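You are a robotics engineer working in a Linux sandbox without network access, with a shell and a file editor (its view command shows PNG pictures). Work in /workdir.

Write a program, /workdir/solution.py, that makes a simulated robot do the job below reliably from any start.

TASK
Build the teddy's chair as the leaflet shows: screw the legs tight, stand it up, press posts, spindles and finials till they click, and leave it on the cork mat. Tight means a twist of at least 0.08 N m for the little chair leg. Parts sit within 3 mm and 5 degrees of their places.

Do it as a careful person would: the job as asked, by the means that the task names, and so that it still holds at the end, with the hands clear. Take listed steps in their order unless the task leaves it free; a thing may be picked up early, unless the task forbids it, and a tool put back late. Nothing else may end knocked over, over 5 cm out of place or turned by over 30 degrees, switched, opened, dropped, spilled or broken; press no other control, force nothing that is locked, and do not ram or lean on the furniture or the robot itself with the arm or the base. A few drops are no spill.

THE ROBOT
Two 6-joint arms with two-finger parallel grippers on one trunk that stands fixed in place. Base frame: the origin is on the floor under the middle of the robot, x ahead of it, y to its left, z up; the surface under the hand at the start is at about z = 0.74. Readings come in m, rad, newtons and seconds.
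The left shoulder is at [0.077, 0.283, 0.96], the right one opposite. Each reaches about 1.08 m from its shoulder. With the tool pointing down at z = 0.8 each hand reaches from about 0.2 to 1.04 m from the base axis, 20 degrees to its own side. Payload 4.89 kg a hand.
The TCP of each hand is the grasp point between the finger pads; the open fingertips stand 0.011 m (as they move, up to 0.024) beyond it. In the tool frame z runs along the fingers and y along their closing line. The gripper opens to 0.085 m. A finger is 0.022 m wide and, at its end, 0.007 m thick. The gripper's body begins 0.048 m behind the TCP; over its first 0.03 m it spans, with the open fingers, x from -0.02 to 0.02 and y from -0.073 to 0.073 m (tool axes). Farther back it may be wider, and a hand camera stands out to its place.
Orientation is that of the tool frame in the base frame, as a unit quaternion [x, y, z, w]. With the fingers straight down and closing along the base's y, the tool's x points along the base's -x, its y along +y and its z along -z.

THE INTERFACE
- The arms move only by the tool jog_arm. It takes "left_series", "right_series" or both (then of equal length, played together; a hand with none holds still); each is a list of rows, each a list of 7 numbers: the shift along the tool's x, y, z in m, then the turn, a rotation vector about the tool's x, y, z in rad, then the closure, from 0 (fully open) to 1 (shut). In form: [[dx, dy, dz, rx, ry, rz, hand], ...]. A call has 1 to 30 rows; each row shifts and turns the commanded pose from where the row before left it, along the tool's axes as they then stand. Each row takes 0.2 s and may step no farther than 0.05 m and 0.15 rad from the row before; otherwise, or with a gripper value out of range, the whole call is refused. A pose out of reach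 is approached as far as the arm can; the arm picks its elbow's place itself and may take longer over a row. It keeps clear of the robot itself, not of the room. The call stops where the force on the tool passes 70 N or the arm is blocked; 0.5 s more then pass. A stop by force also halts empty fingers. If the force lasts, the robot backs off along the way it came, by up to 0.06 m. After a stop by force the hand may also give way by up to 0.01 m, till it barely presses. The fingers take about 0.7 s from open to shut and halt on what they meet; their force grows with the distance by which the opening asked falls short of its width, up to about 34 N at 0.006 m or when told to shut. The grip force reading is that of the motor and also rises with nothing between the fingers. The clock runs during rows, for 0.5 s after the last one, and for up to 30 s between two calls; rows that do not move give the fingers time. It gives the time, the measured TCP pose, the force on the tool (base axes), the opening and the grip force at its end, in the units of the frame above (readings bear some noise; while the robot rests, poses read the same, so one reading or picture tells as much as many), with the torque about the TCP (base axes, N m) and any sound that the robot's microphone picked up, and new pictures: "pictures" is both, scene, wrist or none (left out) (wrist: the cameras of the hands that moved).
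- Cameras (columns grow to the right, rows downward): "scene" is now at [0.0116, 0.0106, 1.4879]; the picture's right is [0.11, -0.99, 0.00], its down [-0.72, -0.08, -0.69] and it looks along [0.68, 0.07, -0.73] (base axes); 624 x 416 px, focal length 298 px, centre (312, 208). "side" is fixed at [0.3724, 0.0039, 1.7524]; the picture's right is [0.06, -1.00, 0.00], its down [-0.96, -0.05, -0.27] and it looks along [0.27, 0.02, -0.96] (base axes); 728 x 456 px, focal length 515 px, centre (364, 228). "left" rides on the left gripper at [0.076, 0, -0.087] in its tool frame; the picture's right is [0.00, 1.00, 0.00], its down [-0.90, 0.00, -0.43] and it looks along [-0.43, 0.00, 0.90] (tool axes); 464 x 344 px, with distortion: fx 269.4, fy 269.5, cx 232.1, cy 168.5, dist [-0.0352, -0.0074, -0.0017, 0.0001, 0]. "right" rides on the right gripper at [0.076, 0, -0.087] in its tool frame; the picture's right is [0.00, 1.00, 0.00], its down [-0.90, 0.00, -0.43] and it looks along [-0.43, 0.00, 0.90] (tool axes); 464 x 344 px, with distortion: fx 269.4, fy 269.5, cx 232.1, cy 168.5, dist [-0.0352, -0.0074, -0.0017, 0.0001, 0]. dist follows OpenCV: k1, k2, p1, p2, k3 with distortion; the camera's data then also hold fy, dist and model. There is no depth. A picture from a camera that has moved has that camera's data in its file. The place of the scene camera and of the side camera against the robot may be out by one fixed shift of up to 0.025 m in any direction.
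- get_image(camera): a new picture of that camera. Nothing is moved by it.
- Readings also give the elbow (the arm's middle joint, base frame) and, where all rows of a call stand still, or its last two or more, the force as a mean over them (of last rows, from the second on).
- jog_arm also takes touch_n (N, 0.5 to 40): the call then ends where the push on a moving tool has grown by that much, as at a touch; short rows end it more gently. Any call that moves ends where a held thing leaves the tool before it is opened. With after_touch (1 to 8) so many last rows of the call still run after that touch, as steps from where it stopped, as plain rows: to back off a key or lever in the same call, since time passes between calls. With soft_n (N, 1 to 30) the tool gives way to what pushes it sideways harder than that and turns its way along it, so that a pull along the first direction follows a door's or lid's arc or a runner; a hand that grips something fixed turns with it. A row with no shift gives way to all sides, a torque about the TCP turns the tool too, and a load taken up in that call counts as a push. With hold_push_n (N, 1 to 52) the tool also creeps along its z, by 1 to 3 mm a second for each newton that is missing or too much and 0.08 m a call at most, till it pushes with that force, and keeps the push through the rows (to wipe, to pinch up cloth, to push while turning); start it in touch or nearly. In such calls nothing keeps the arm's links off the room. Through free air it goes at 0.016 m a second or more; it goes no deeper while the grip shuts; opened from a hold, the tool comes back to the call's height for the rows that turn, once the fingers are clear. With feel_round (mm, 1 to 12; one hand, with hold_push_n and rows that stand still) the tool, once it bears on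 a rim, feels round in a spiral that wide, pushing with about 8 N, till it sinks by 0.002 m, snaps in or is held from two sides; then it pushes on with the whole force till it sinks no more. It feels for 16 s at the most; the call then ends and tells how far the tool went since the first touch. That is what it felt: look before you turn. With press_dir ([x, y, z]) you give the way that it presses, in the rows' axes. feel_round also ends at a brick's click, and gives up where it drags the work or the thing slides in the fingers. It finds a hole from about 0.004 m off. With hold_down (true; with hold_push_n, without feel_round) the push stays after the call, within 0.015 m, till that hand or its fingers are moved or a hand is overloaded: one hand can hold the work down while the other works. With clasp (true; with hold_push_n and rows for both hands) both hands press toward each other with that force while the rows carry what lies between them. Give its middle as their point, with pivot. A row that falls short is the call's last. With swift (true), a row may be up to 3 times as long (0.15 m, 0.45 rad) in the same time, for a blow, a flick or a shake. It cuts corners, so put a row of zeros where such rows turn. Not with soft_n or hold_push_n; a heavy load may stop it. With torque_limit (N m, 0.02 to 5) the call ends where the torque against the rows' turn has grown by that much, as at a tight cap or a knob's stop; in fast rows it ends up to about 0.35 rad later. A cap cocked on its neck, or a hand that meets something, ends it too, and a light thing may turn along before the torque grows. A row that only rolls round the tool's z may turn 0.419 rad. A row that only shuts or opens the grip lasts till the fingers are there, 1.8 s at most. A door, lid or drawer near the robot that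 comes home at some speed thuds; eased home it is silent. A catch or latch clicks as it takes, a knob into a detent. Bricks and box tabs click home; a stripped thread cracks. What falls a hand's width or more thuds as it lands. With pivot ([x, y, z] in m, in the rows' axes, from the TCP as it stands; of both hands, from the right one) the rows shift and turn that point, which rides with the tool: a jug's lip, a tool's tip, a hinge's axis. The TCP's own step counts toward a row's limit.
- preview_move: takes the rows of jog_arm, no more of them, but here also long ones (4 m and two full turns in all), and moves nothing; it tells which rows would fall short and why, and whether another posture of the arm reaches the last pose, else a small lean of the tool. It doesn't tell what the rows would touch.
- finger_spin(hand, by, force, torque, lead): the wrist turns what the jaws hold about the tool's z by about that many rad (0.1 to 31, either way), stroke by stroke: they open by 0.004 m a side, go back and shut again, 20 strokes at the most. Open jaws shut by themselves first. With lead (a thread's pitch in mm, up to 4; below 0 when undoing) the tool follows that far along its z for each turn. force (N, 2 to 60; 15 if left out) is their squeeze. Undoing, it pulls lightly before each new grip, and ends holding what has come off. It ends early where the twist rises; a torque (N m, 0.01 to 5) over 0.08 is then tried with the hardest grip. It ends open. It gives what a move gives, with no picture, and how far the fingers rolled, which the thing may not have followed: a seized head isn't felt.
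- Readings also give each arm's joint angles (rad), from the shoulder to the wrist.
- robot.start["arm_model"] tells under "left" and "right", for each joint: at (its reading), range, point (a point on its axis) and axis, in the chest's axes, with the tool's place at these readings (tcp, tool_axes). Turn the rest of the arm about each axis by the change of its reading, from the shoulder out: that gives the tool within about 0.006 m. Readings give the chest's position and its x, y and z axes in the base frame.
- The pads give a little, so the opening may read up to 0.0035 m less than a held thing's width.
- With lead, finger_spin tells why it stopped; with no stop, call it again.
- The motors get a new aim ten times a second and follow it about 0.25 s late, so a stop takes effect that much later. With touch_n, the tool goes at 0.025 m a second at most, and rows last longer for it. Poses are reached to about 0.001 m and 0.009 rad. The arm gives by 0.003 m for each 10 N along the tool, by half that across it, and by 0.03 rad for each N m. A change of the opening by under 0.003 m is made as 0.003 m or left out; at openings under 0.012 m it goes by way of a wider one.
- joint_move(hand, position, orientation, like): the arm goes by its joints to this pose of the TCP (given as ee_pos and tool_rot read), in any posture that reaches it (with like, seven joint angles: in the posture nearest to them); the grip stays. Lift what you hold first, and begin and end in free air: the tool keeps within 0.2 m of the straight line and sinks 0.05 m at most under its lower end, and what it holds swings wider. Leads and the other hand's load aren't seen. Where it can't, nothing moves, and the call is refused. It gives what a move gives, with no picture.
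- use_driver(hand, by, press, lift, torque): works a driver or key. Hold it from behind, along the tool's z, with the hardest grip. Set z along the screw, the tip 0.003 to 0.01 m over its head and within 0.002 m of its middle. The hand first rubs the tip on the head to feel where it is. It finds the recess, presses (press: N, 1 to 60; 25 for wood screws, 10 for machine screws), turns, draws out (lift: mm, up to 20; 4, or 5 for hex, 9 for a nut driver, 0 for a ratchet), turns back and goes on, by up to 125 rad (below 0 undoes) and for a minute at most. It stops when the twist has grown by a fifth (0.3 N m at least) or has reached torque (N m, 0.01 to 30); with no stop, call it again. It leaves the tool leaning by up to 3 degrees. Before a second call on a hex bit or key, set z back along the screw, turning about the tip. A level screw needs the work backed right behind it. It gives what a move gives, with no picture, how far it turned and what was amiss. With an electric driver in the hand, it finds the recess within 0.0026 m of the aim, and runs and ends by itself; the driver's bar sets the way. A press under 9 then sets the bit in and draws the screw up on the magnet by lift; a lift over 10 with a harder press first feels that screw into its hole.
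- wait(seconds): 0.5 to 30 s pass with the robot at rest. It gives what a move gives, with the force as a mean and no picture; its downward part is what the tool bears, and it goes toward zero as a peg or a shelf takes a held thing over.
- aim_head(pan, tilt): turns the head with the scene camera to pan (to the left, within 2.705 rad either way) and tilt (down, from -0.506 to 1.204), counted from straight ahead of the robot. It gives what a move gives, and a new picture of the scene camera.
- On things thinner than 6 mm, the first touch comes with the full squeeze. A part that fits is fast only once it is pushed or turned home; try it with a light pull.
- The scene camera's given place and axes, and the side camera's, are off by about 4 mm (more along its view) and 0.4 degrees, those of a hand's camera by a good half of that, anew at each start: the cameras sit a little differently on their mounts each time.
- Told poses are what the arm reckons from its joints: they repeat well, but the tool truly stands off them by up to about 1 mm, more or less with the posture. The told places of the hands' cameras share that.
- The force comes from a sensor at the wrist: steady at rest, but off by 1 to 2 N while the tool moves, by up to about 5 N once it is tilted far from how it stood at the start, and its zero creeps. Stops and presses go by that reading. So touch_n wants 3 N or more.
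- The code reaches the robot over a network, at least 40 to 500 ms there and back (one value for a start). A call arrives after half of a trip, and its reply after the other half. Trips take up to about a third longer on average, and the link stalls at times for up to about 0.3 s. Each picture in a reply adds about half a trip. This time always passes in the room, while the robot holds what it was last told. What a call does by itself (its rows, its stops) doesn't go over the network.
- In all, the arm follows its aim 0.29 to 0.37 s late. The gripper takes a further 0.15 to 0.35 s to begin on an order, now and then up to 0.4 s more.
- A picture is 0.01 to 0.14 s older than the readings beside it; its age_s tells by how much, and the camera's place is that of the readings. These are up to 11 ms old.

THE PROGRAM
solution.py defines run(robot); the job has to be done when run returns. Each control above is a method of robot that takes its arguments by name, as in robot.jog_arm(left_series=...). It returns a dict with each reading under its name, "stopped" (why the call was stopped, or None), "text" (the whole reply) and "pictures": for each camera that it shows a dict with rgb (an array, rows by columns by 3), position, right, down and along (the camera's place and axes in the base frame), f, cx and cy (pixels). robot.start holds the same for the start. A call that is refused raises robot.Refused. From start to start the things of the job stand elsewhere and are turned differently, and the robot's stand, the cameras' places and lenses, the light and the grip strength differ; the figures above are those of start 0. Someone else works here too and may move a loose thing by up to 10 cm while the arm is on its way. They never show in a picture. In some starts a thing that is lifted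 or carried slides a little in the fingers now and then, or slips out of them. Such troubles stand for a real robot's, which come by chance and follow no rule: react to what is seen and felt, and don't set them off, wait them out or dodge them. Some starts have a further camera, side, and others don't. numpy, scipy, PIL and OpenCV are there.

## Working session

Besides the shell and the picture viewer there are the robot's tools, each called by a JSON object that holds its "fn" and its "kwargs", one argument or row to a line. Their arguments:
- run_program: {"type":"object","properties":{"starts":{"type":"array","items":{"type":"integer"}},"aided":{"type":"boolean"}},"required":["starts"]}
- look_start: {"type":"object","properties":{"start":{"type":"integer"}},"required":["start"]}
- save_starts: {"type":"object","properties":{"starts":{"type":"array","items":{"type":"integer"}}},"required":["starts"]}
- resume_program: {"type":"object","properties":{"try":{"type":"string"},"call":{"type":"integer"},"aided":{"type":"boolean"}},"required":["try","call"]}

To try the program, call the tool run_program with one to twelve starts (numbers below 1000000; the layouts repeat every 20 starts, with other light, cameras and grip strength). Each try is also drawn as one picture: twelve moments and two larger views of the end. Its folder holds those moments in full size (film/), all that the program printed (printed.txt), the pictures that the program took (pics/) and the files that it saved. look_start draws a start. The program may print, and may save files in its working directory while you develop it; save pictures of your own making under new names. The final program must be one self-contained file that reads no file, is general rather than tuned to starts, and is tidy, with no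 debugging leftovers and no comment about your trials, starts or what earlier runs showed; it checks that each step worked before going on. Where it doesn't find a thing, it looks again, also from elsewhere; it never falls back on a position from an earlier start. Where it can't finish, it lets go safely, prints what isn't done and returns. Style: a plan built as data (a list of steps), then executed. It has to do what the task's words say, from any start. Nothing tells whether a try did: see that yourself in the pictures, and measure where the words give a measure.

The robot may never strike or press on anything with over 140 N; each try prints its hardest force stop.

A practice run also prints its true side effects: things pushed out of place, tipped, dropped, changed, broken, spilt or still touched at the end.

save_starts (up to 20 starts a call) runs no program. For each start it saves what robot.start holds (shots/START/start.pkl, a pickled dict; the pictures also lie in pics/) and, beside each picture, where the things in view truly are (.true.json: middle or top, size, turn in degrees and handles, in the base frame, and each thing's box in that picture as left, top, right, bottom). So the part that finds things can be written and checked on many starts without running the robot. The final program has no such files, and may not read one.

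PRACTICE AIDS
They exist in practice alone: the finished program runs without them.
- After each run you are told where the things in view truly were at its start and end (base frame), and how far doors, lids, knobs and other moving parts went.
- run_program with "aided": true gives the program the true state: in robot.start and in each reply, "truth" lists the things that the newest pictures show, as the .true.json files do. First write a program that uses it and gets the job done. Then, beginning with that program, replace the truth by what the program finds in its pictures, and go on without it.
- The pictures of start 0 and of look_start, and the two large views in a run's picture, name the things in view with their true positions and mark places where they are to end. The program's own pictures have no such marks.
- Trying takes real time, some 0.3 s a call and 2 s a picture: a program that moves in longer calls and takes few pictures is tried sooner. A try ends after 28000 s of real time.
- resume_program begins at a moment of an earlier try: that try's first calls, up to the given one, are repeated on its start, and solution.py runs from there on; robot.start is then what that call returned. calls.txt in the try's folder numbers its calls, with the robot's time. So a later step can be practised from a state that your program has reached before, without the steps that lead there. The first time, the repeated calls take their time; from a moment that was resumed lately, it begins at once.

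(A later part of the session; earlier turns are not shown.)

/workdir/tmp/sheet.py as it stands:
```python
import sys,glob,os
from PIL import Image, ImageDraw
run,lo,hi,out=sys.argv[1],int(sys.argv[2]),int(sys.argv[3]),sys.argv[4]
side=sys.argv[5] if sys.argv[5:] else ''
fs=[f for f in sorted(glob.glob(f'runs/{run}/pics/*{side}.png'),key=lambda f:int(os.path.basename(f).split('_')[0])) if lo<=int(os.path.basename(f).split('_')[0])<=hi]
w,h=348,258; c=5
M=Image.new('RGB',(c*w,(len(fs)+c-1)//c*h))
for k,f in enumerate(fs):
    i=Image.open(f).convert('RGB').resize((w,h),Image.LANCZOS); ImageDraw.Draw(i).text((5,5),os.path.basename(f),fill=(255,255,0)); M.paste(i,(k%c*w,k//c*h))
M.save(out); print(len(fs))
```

View /workdir/tmp/ends061.png

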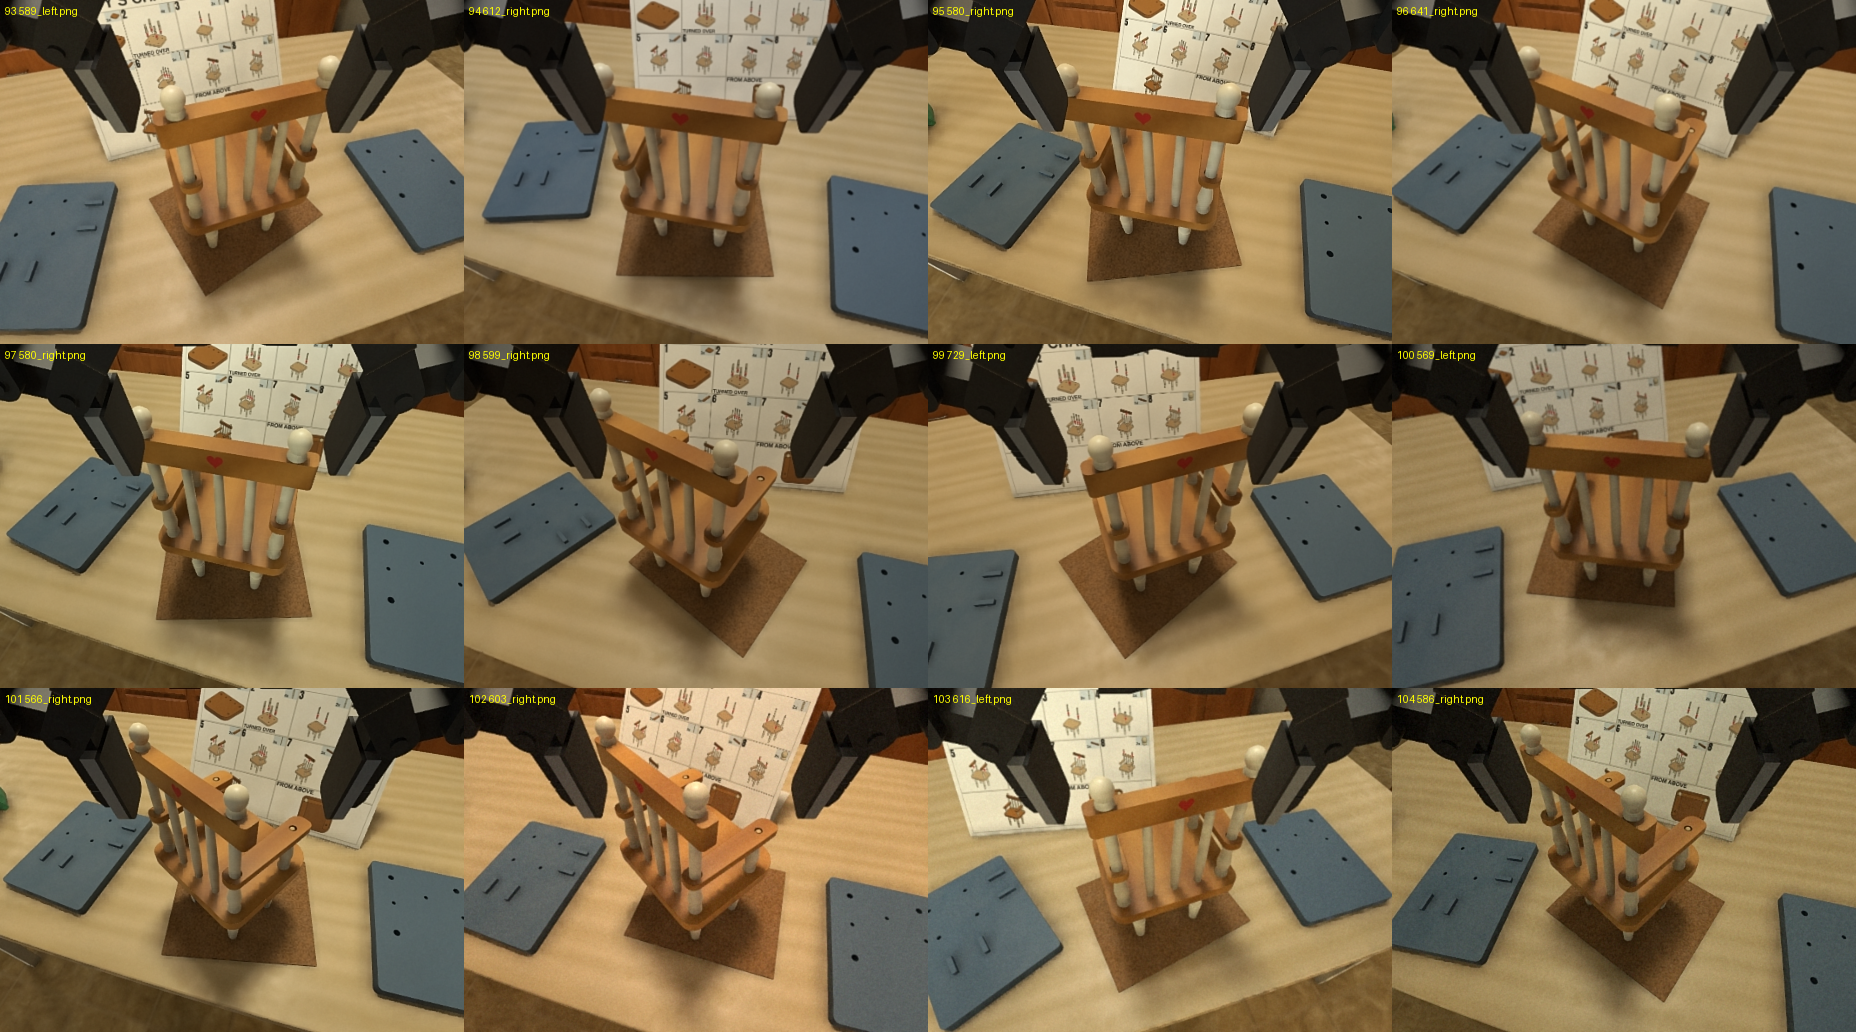

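View /workdir/tmp/tables061.png

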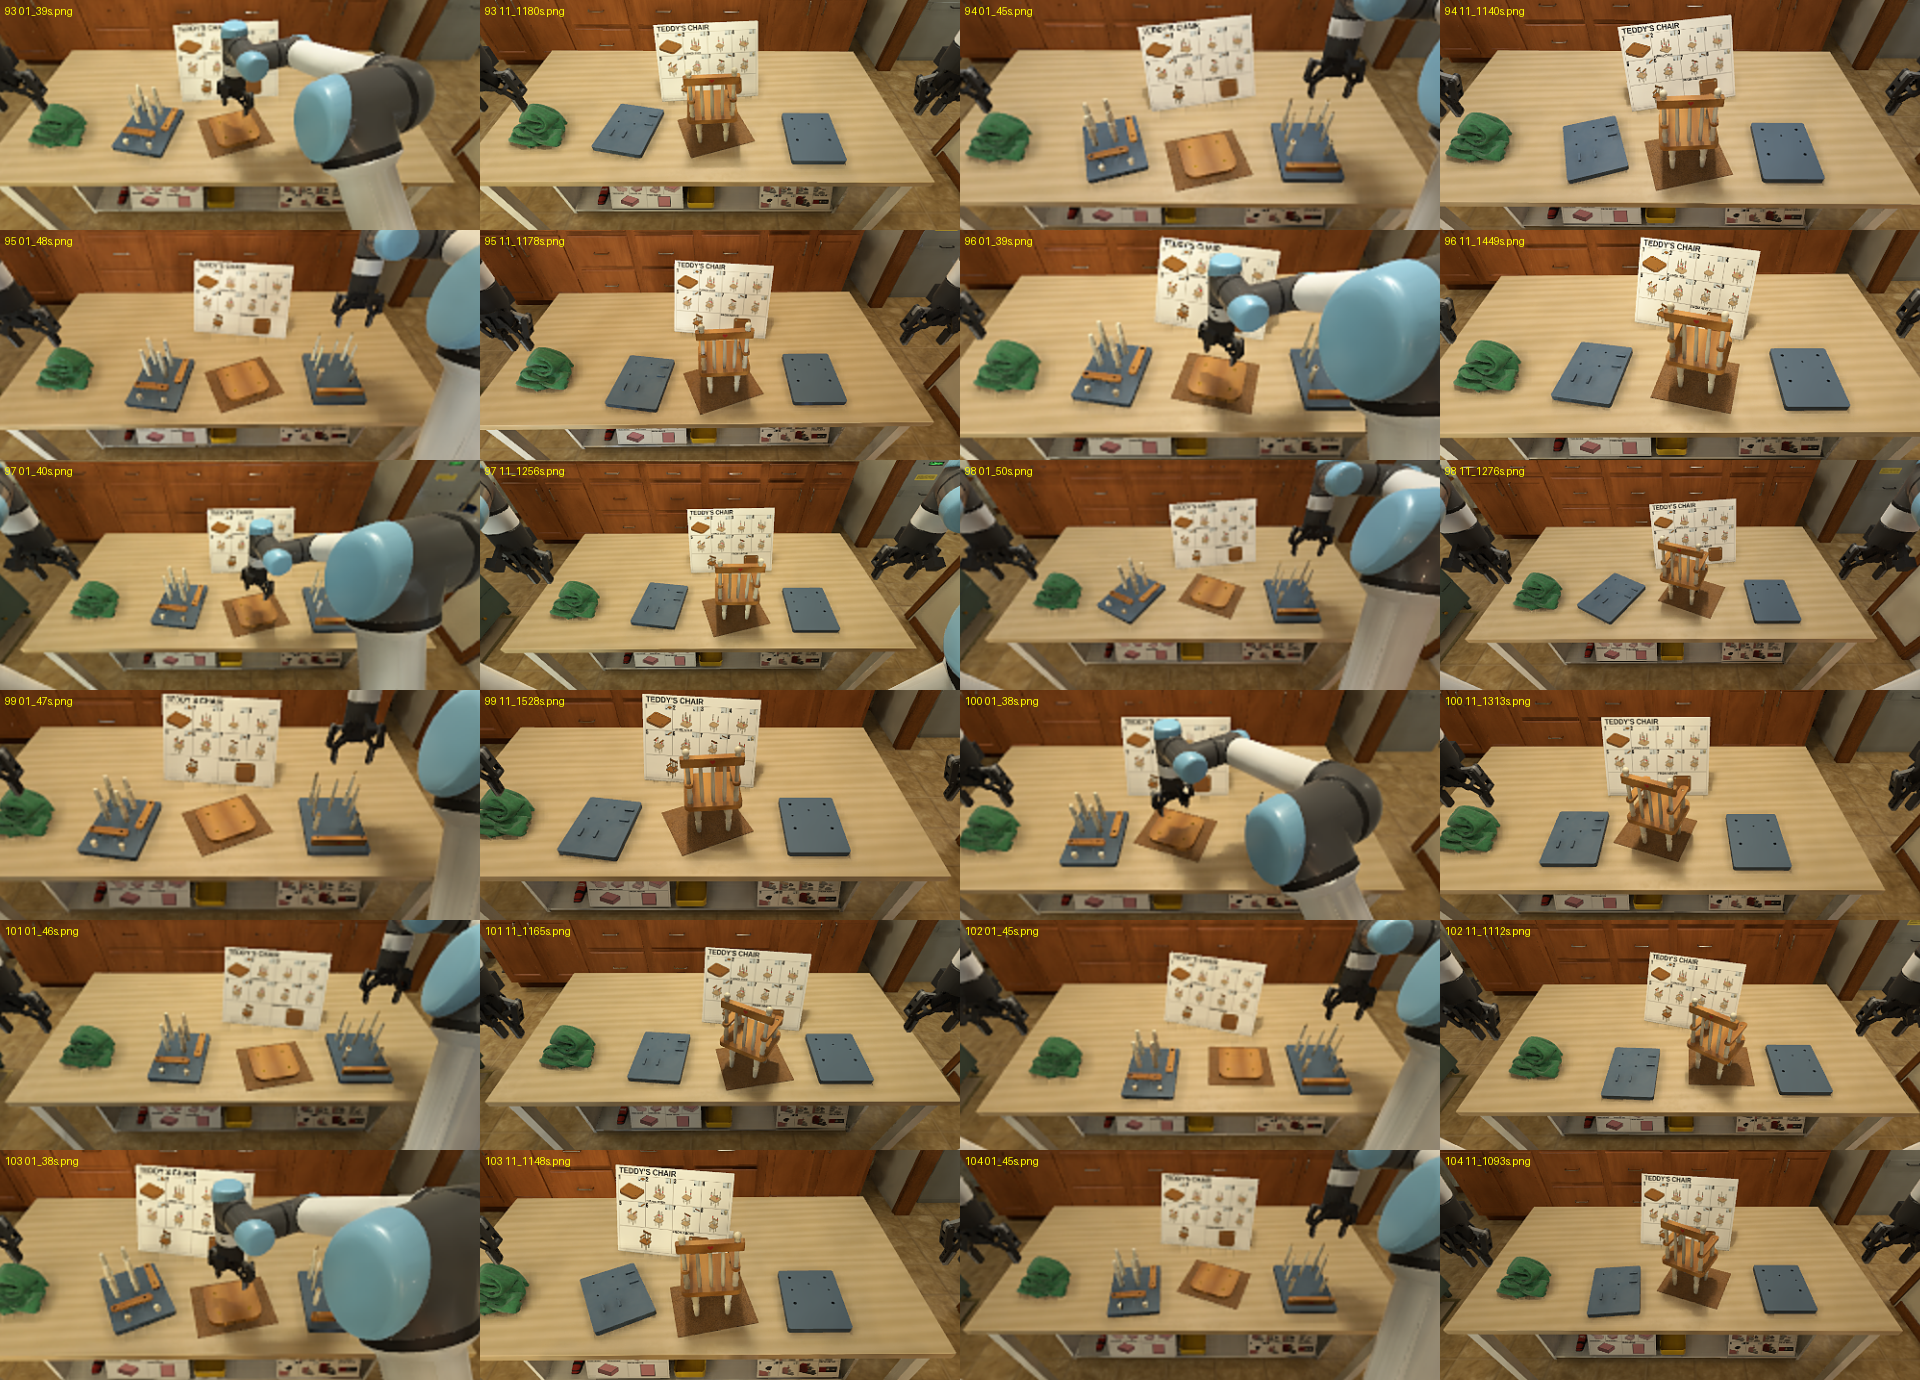

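```bash
cd /workdir && grep -n "def screw_in" -B12 -A32 solution.py; ls runs/061_start99/pics | grep png | tr '\n' ' ' | fold -w 200; echo; ls runs/061_start96/pics | grep png | tail -28 | tr '\n' ' '; echo; sed -n 34,112p runs/061_start99/calls.txt | sed 's/ s jog_arm//' | tr '\n' ';'; python3 tmp/sheet.py 061_start99 46 640 tmp/b.png left; python3 tmp/sheet.py 061_start96 545 640 tmp/b2.png
```

```text
2212-
2213-    def take_by_leg(self, arm, leg, yaw):
2214-        """Grips a leg of the upturned chair, with the tool so turned against the seat."""
2215-        grip = Frame(leg.home(LEG.grip.origin), pointing_down(yaw))
2216-        arm.aim_opening(45 * MM)
2217-        view = self.look_from(arm, arm.within_reach((self.seat @ grip).raised(85 * MM)))
2218-        check(self.follow_seat(arm, view), "the seat has moved")
2219-        arm.move((self.seat @ grip).raised(70 * MM), pace=0.025)
2220-        check(not arm.creep_to(self.seat @ grip, touch=6), "something is in the way of a leg")
2221-        arm.settle(self.seat @ grip)
2222-        return abs(arm.grip(0) - LEG.width) < 2.5 * MM
2223-
2224:    def screw_in(self, part):
2225-        """Turns a leg in, stroke by stroke and the last of it slowly, until the twist stops the hand."""
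2226-        self.fetch(part)
2227-        arm = self.arms[part.hand]
2228-        if part.fitted:
2229-            held = self.take_by_leg(arm, part, 0)
2230-        else:
2231-            self.set_in(part, THREAD_DEPTH)
2232-            part.fitted, part.turned, arm.load, held = True, 0.0, None, True
2233-        home = self.seat @ part.home @ LEG.grip
2234-        for _ in range(10):
2235-            if not held:
2236-                part.stray, part.fitted, part.lost = self.frame_of(part), False, True
2237-                raise Trouble("a leg did not stay in its hole")
2238-            start = arm.roll
2239-            fast = np.clip(FREE_TURN - part.turned, 0, abs(STROKE - start))
2240-            slow = min(abs(STROKE - start) - fast, SLOW_STROKE)
2241-            stopped = arm.play(arm.rolling(fast) + arm.rolling(slow, 0.08), hold_push_n=9,
2242-                               torque_limit=TIGHT_TWIST)["stopped"]
2243-            part.turned += arm.roll - start
2244-            if stopped and arm.tool.origin[2] < home.origin[2] + 2 * MM:
2245-                if part.turned > FREE_TURN + 0.5 or not fast:
2246-                    return self.let_go(arm, part)
2247-                part.turned = max(part.turned, FREE_TURN)
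2248-            arm.grip(30 * MM)
2249-            arm.play([arm.row()] + arm.rolling(-STROKE - arm.roll))
2250-            rise = THREAD_DEPTH * max(0, 1 - part.turned / THREAD_TURN)
2251-            arm.settle(Frame(home.origin + UP * rise, pointing_down(arm.tool.yaw)))
2252-            held = abs(arm.grip(0) - LEG.width) < 2.5 * MM
2253-        raise Trouble("a leg did not come tight")
2254-
2255-    def press_in(self, part):
2256-        """Presses the part until it clicks: by the grip, then with shut fingers on its top."""
000_left.png 000_right.png 000_scene.png 000_side.png 003_scene.png 006_right.png 009_right.png 011_right.png 014_right.png 016_right.png 019_right.png 022_right.png 026_left.png 029_left.png 031_left
.png 034_left.png 036_left.png 039_left.png 042_left.png 044_left.png 055_left.png 070_right.png 073_right.png 086_left.png 088_left.png 101_left.png 147_left.png 154_left.png 194_left.png 201_left.pn
g 249_left.png 255_left.png 290_left.png 292_left.png 295_right.png 319_right.png 322_right.png 324_right.png 326_right.png 332_right.png 348_right.png 354_right.png 369_right.png 376_right.png 389_ri
ght.png 396_right.png 412_left.png 423_left.png 425_left.png 427_left.png 429_left.png 431_left.png 433_left.png 435_left.png 438_right.png 440_right.png 442_right.png 444_right.png 446_right.png 449_
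right.png 452_left.png 456_left.png 469_left.png 473_left.png 502_left.png 509_left.png 519_left.png 521_left.png 523_left.png 525_left.png 527_left.png 529_left.png 531_left.png 534_right.png 537_rig
ht.png 539_right.png 541_right.png 543_right.png 545_right.png 548_left.png 552_left.png 564_left.png 568_left.png 602_right.png 609_right.png 623_right.png 630_right.png 645_right.png 651_right.png 6
65_right.png 672_right.png 684_left.png 692_left.png 704_left.png 710_left.png 725_left.png 727_left.png 729_left.png 
524_left.png 537_left.png 539_left.png 541_left.png 545_left.png 548_right.png 551_left.png 553_left.png 555_left.png 557_left.png 559_left.png 561_left.png 564_right.png 566_right.png 568_right.png 570_right.png 572_right.png 575_right.png 578_left.png 581_left.png 593_left.png 596_left.png 608_left.png 611_left.png 624_left.png 636_left.png 639_right.png 641_right.png 
34 92.4;35 93.5;36 98.1;37 99.1;38 100.1;39 101.5;40 103.2;41 108.0;42 109.0;43 110.2;44 111.4;45 112.7;46 114.7;47 116.1;48 120.0;49 121.7 s wait;50 123.3 s wait;51 126.5;52 131.9;53 137.4;54 139.2;55 141.9;56 142.9;57 144.9;58 146.1;59 149.1;60 150.1;61 151.6;62 153.0;63 154.4;64 160.0;65 161.1;66 163.7;67 164.7;68 167.4;69 168.4;70 170.5;71 171.7;72 176.9;73 177.8;74 179.4;75 180.8;76 182.4;77 187.5;78 193.2;79 194.2;80 195.4;81 200.2;82 201.2;83 202.2;84 203.1;85 204.1;86 205.1;87 206.1;88 207.1;89 208.1;90 210.8;91 213.6;92 215.4;93 219.2;94 220.2;95 221.2;96 222.6;97 226.6;98 228.4;99 232.2;100 233.2;101 234.2;102 235.5;103 239.6;104 241.2;105 245.0;106 246.0;107 247.0;108 248.4;109 252.4;110 254.2;111 258.1;112 259.0;37
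23
```

View /workdir/tmp/b.png

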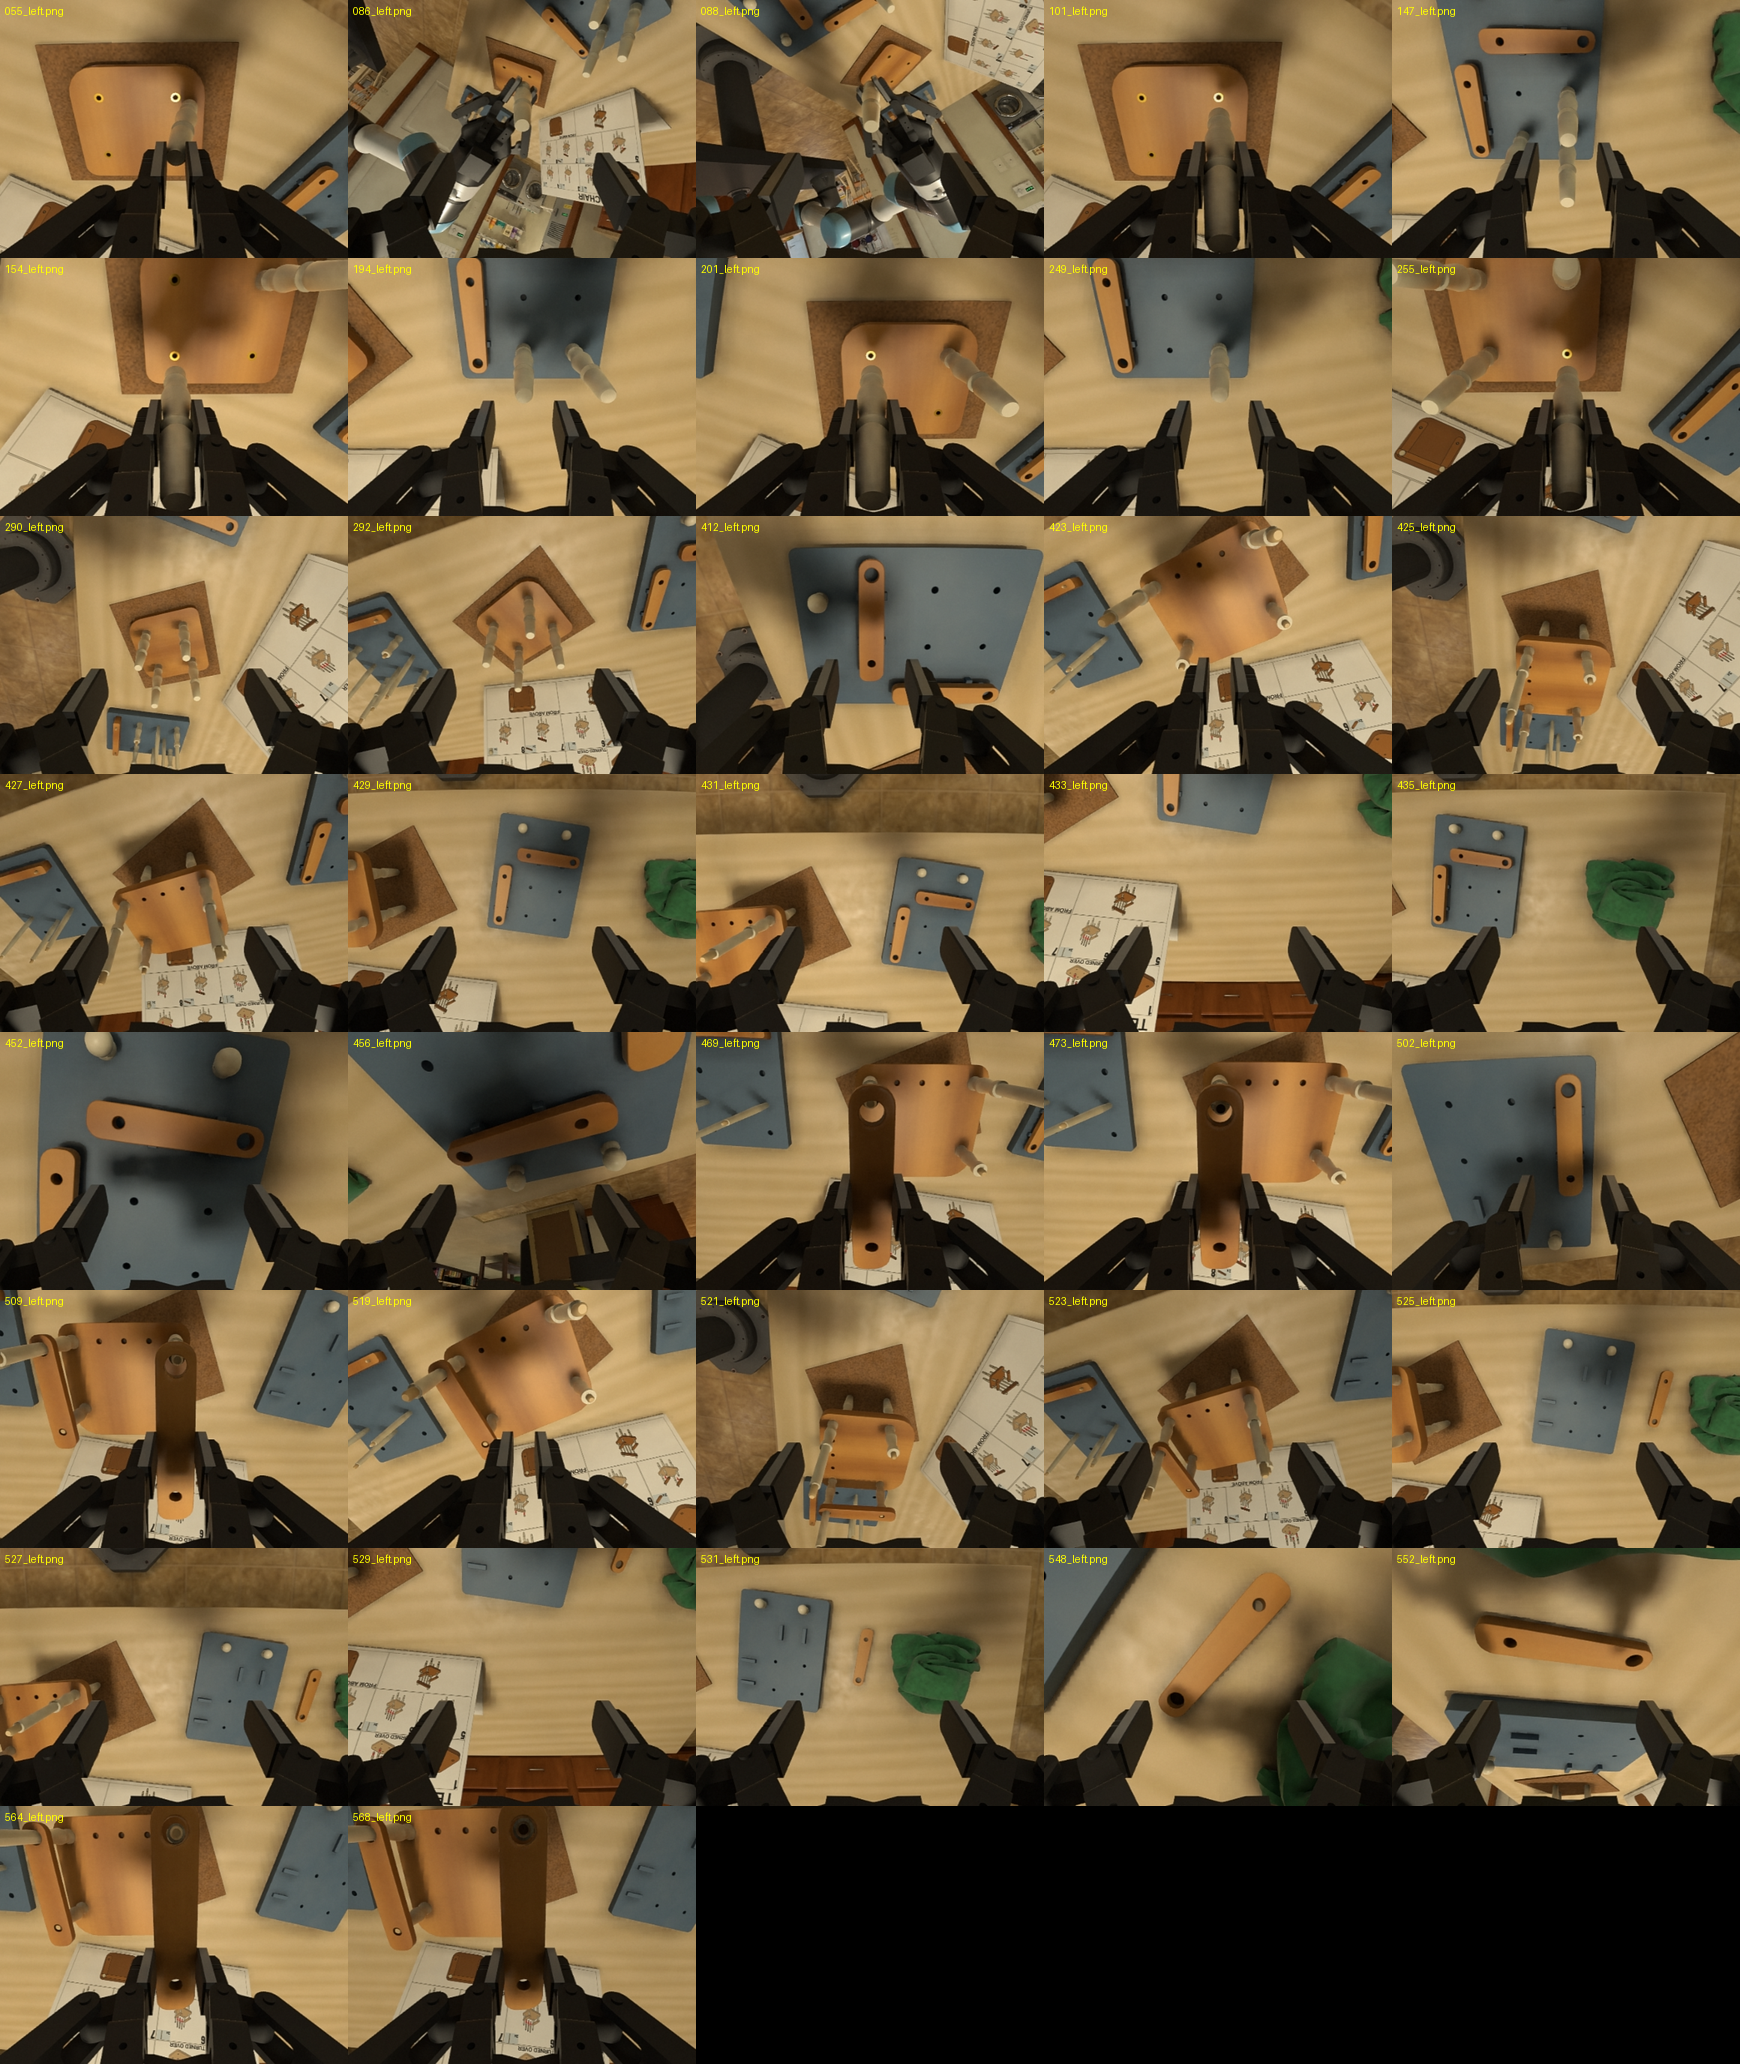

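View /workdir/tmp/b2.png

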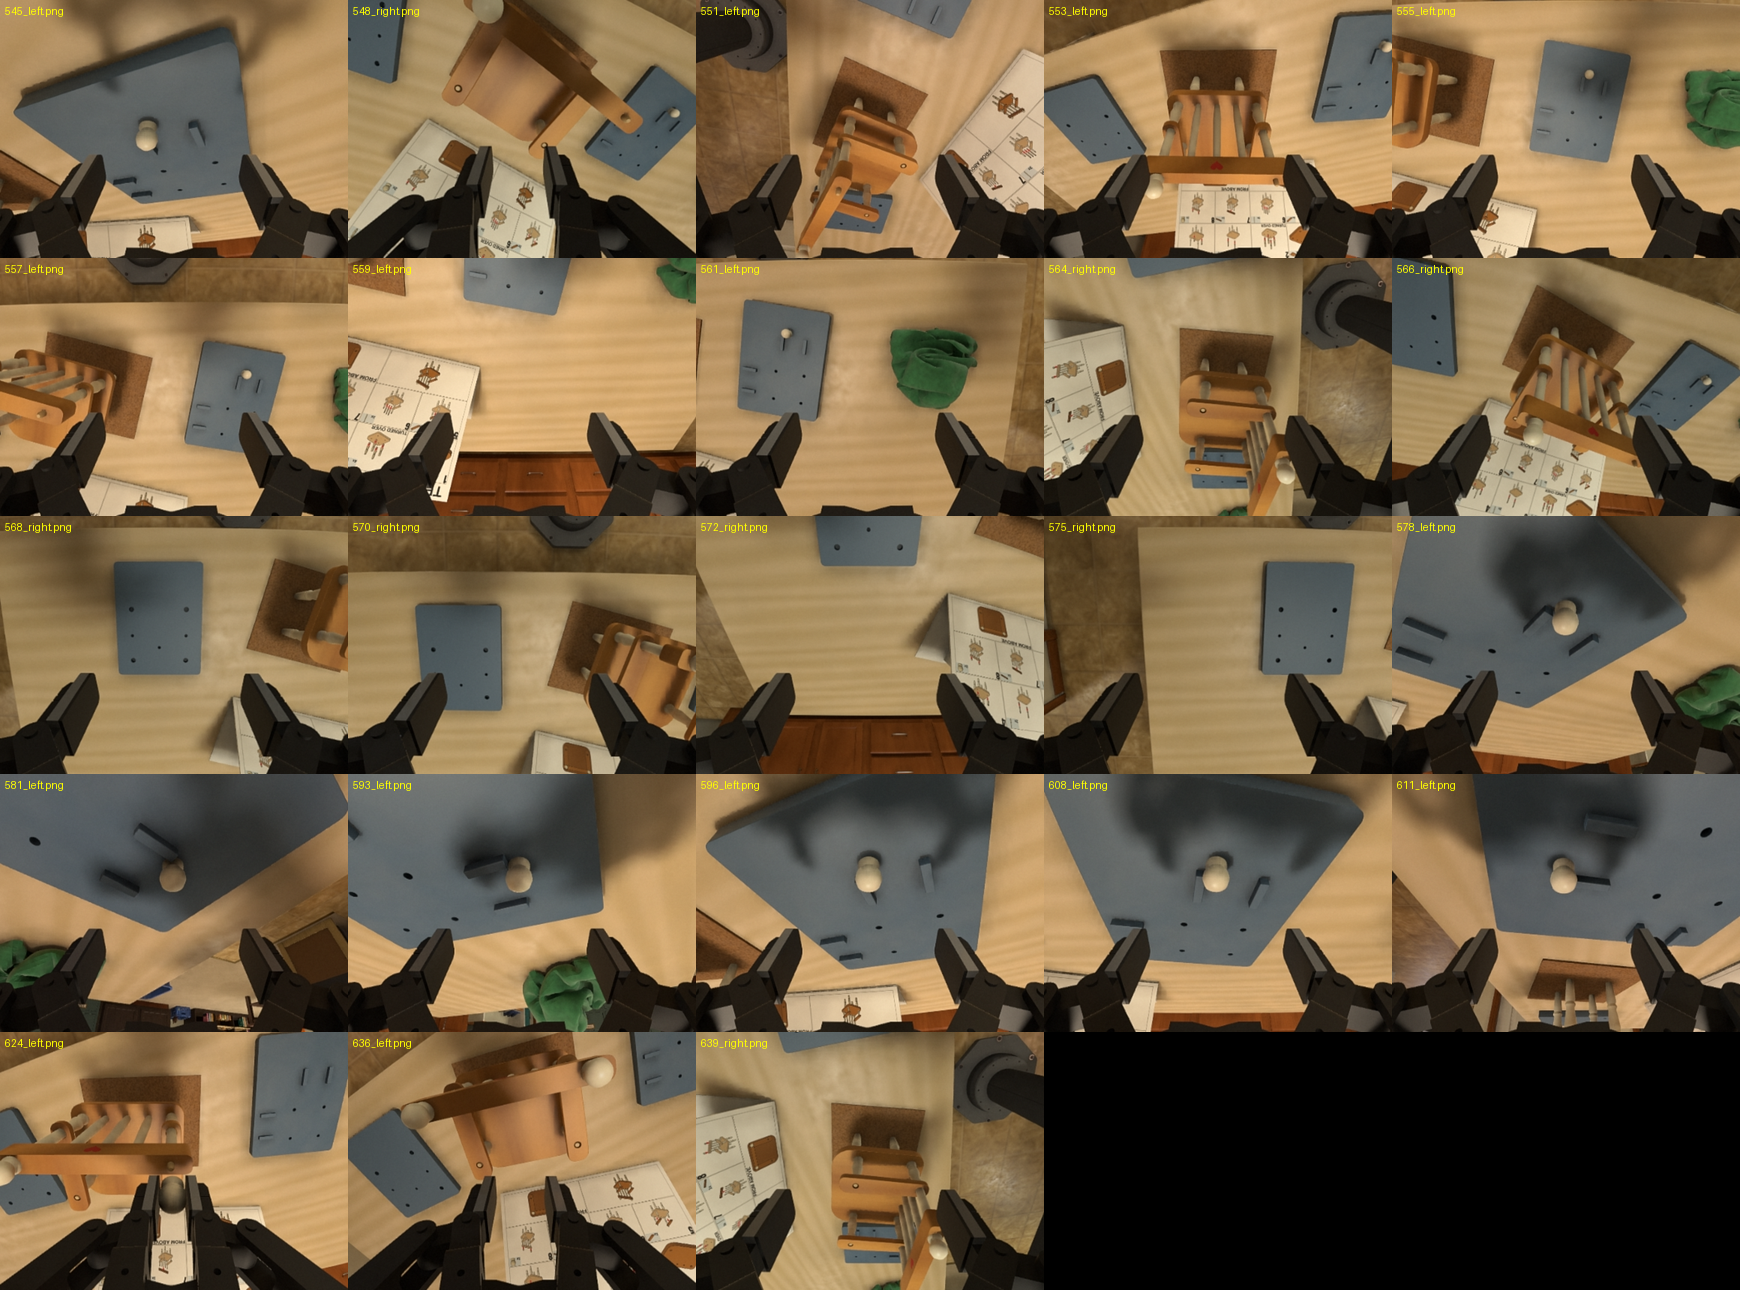

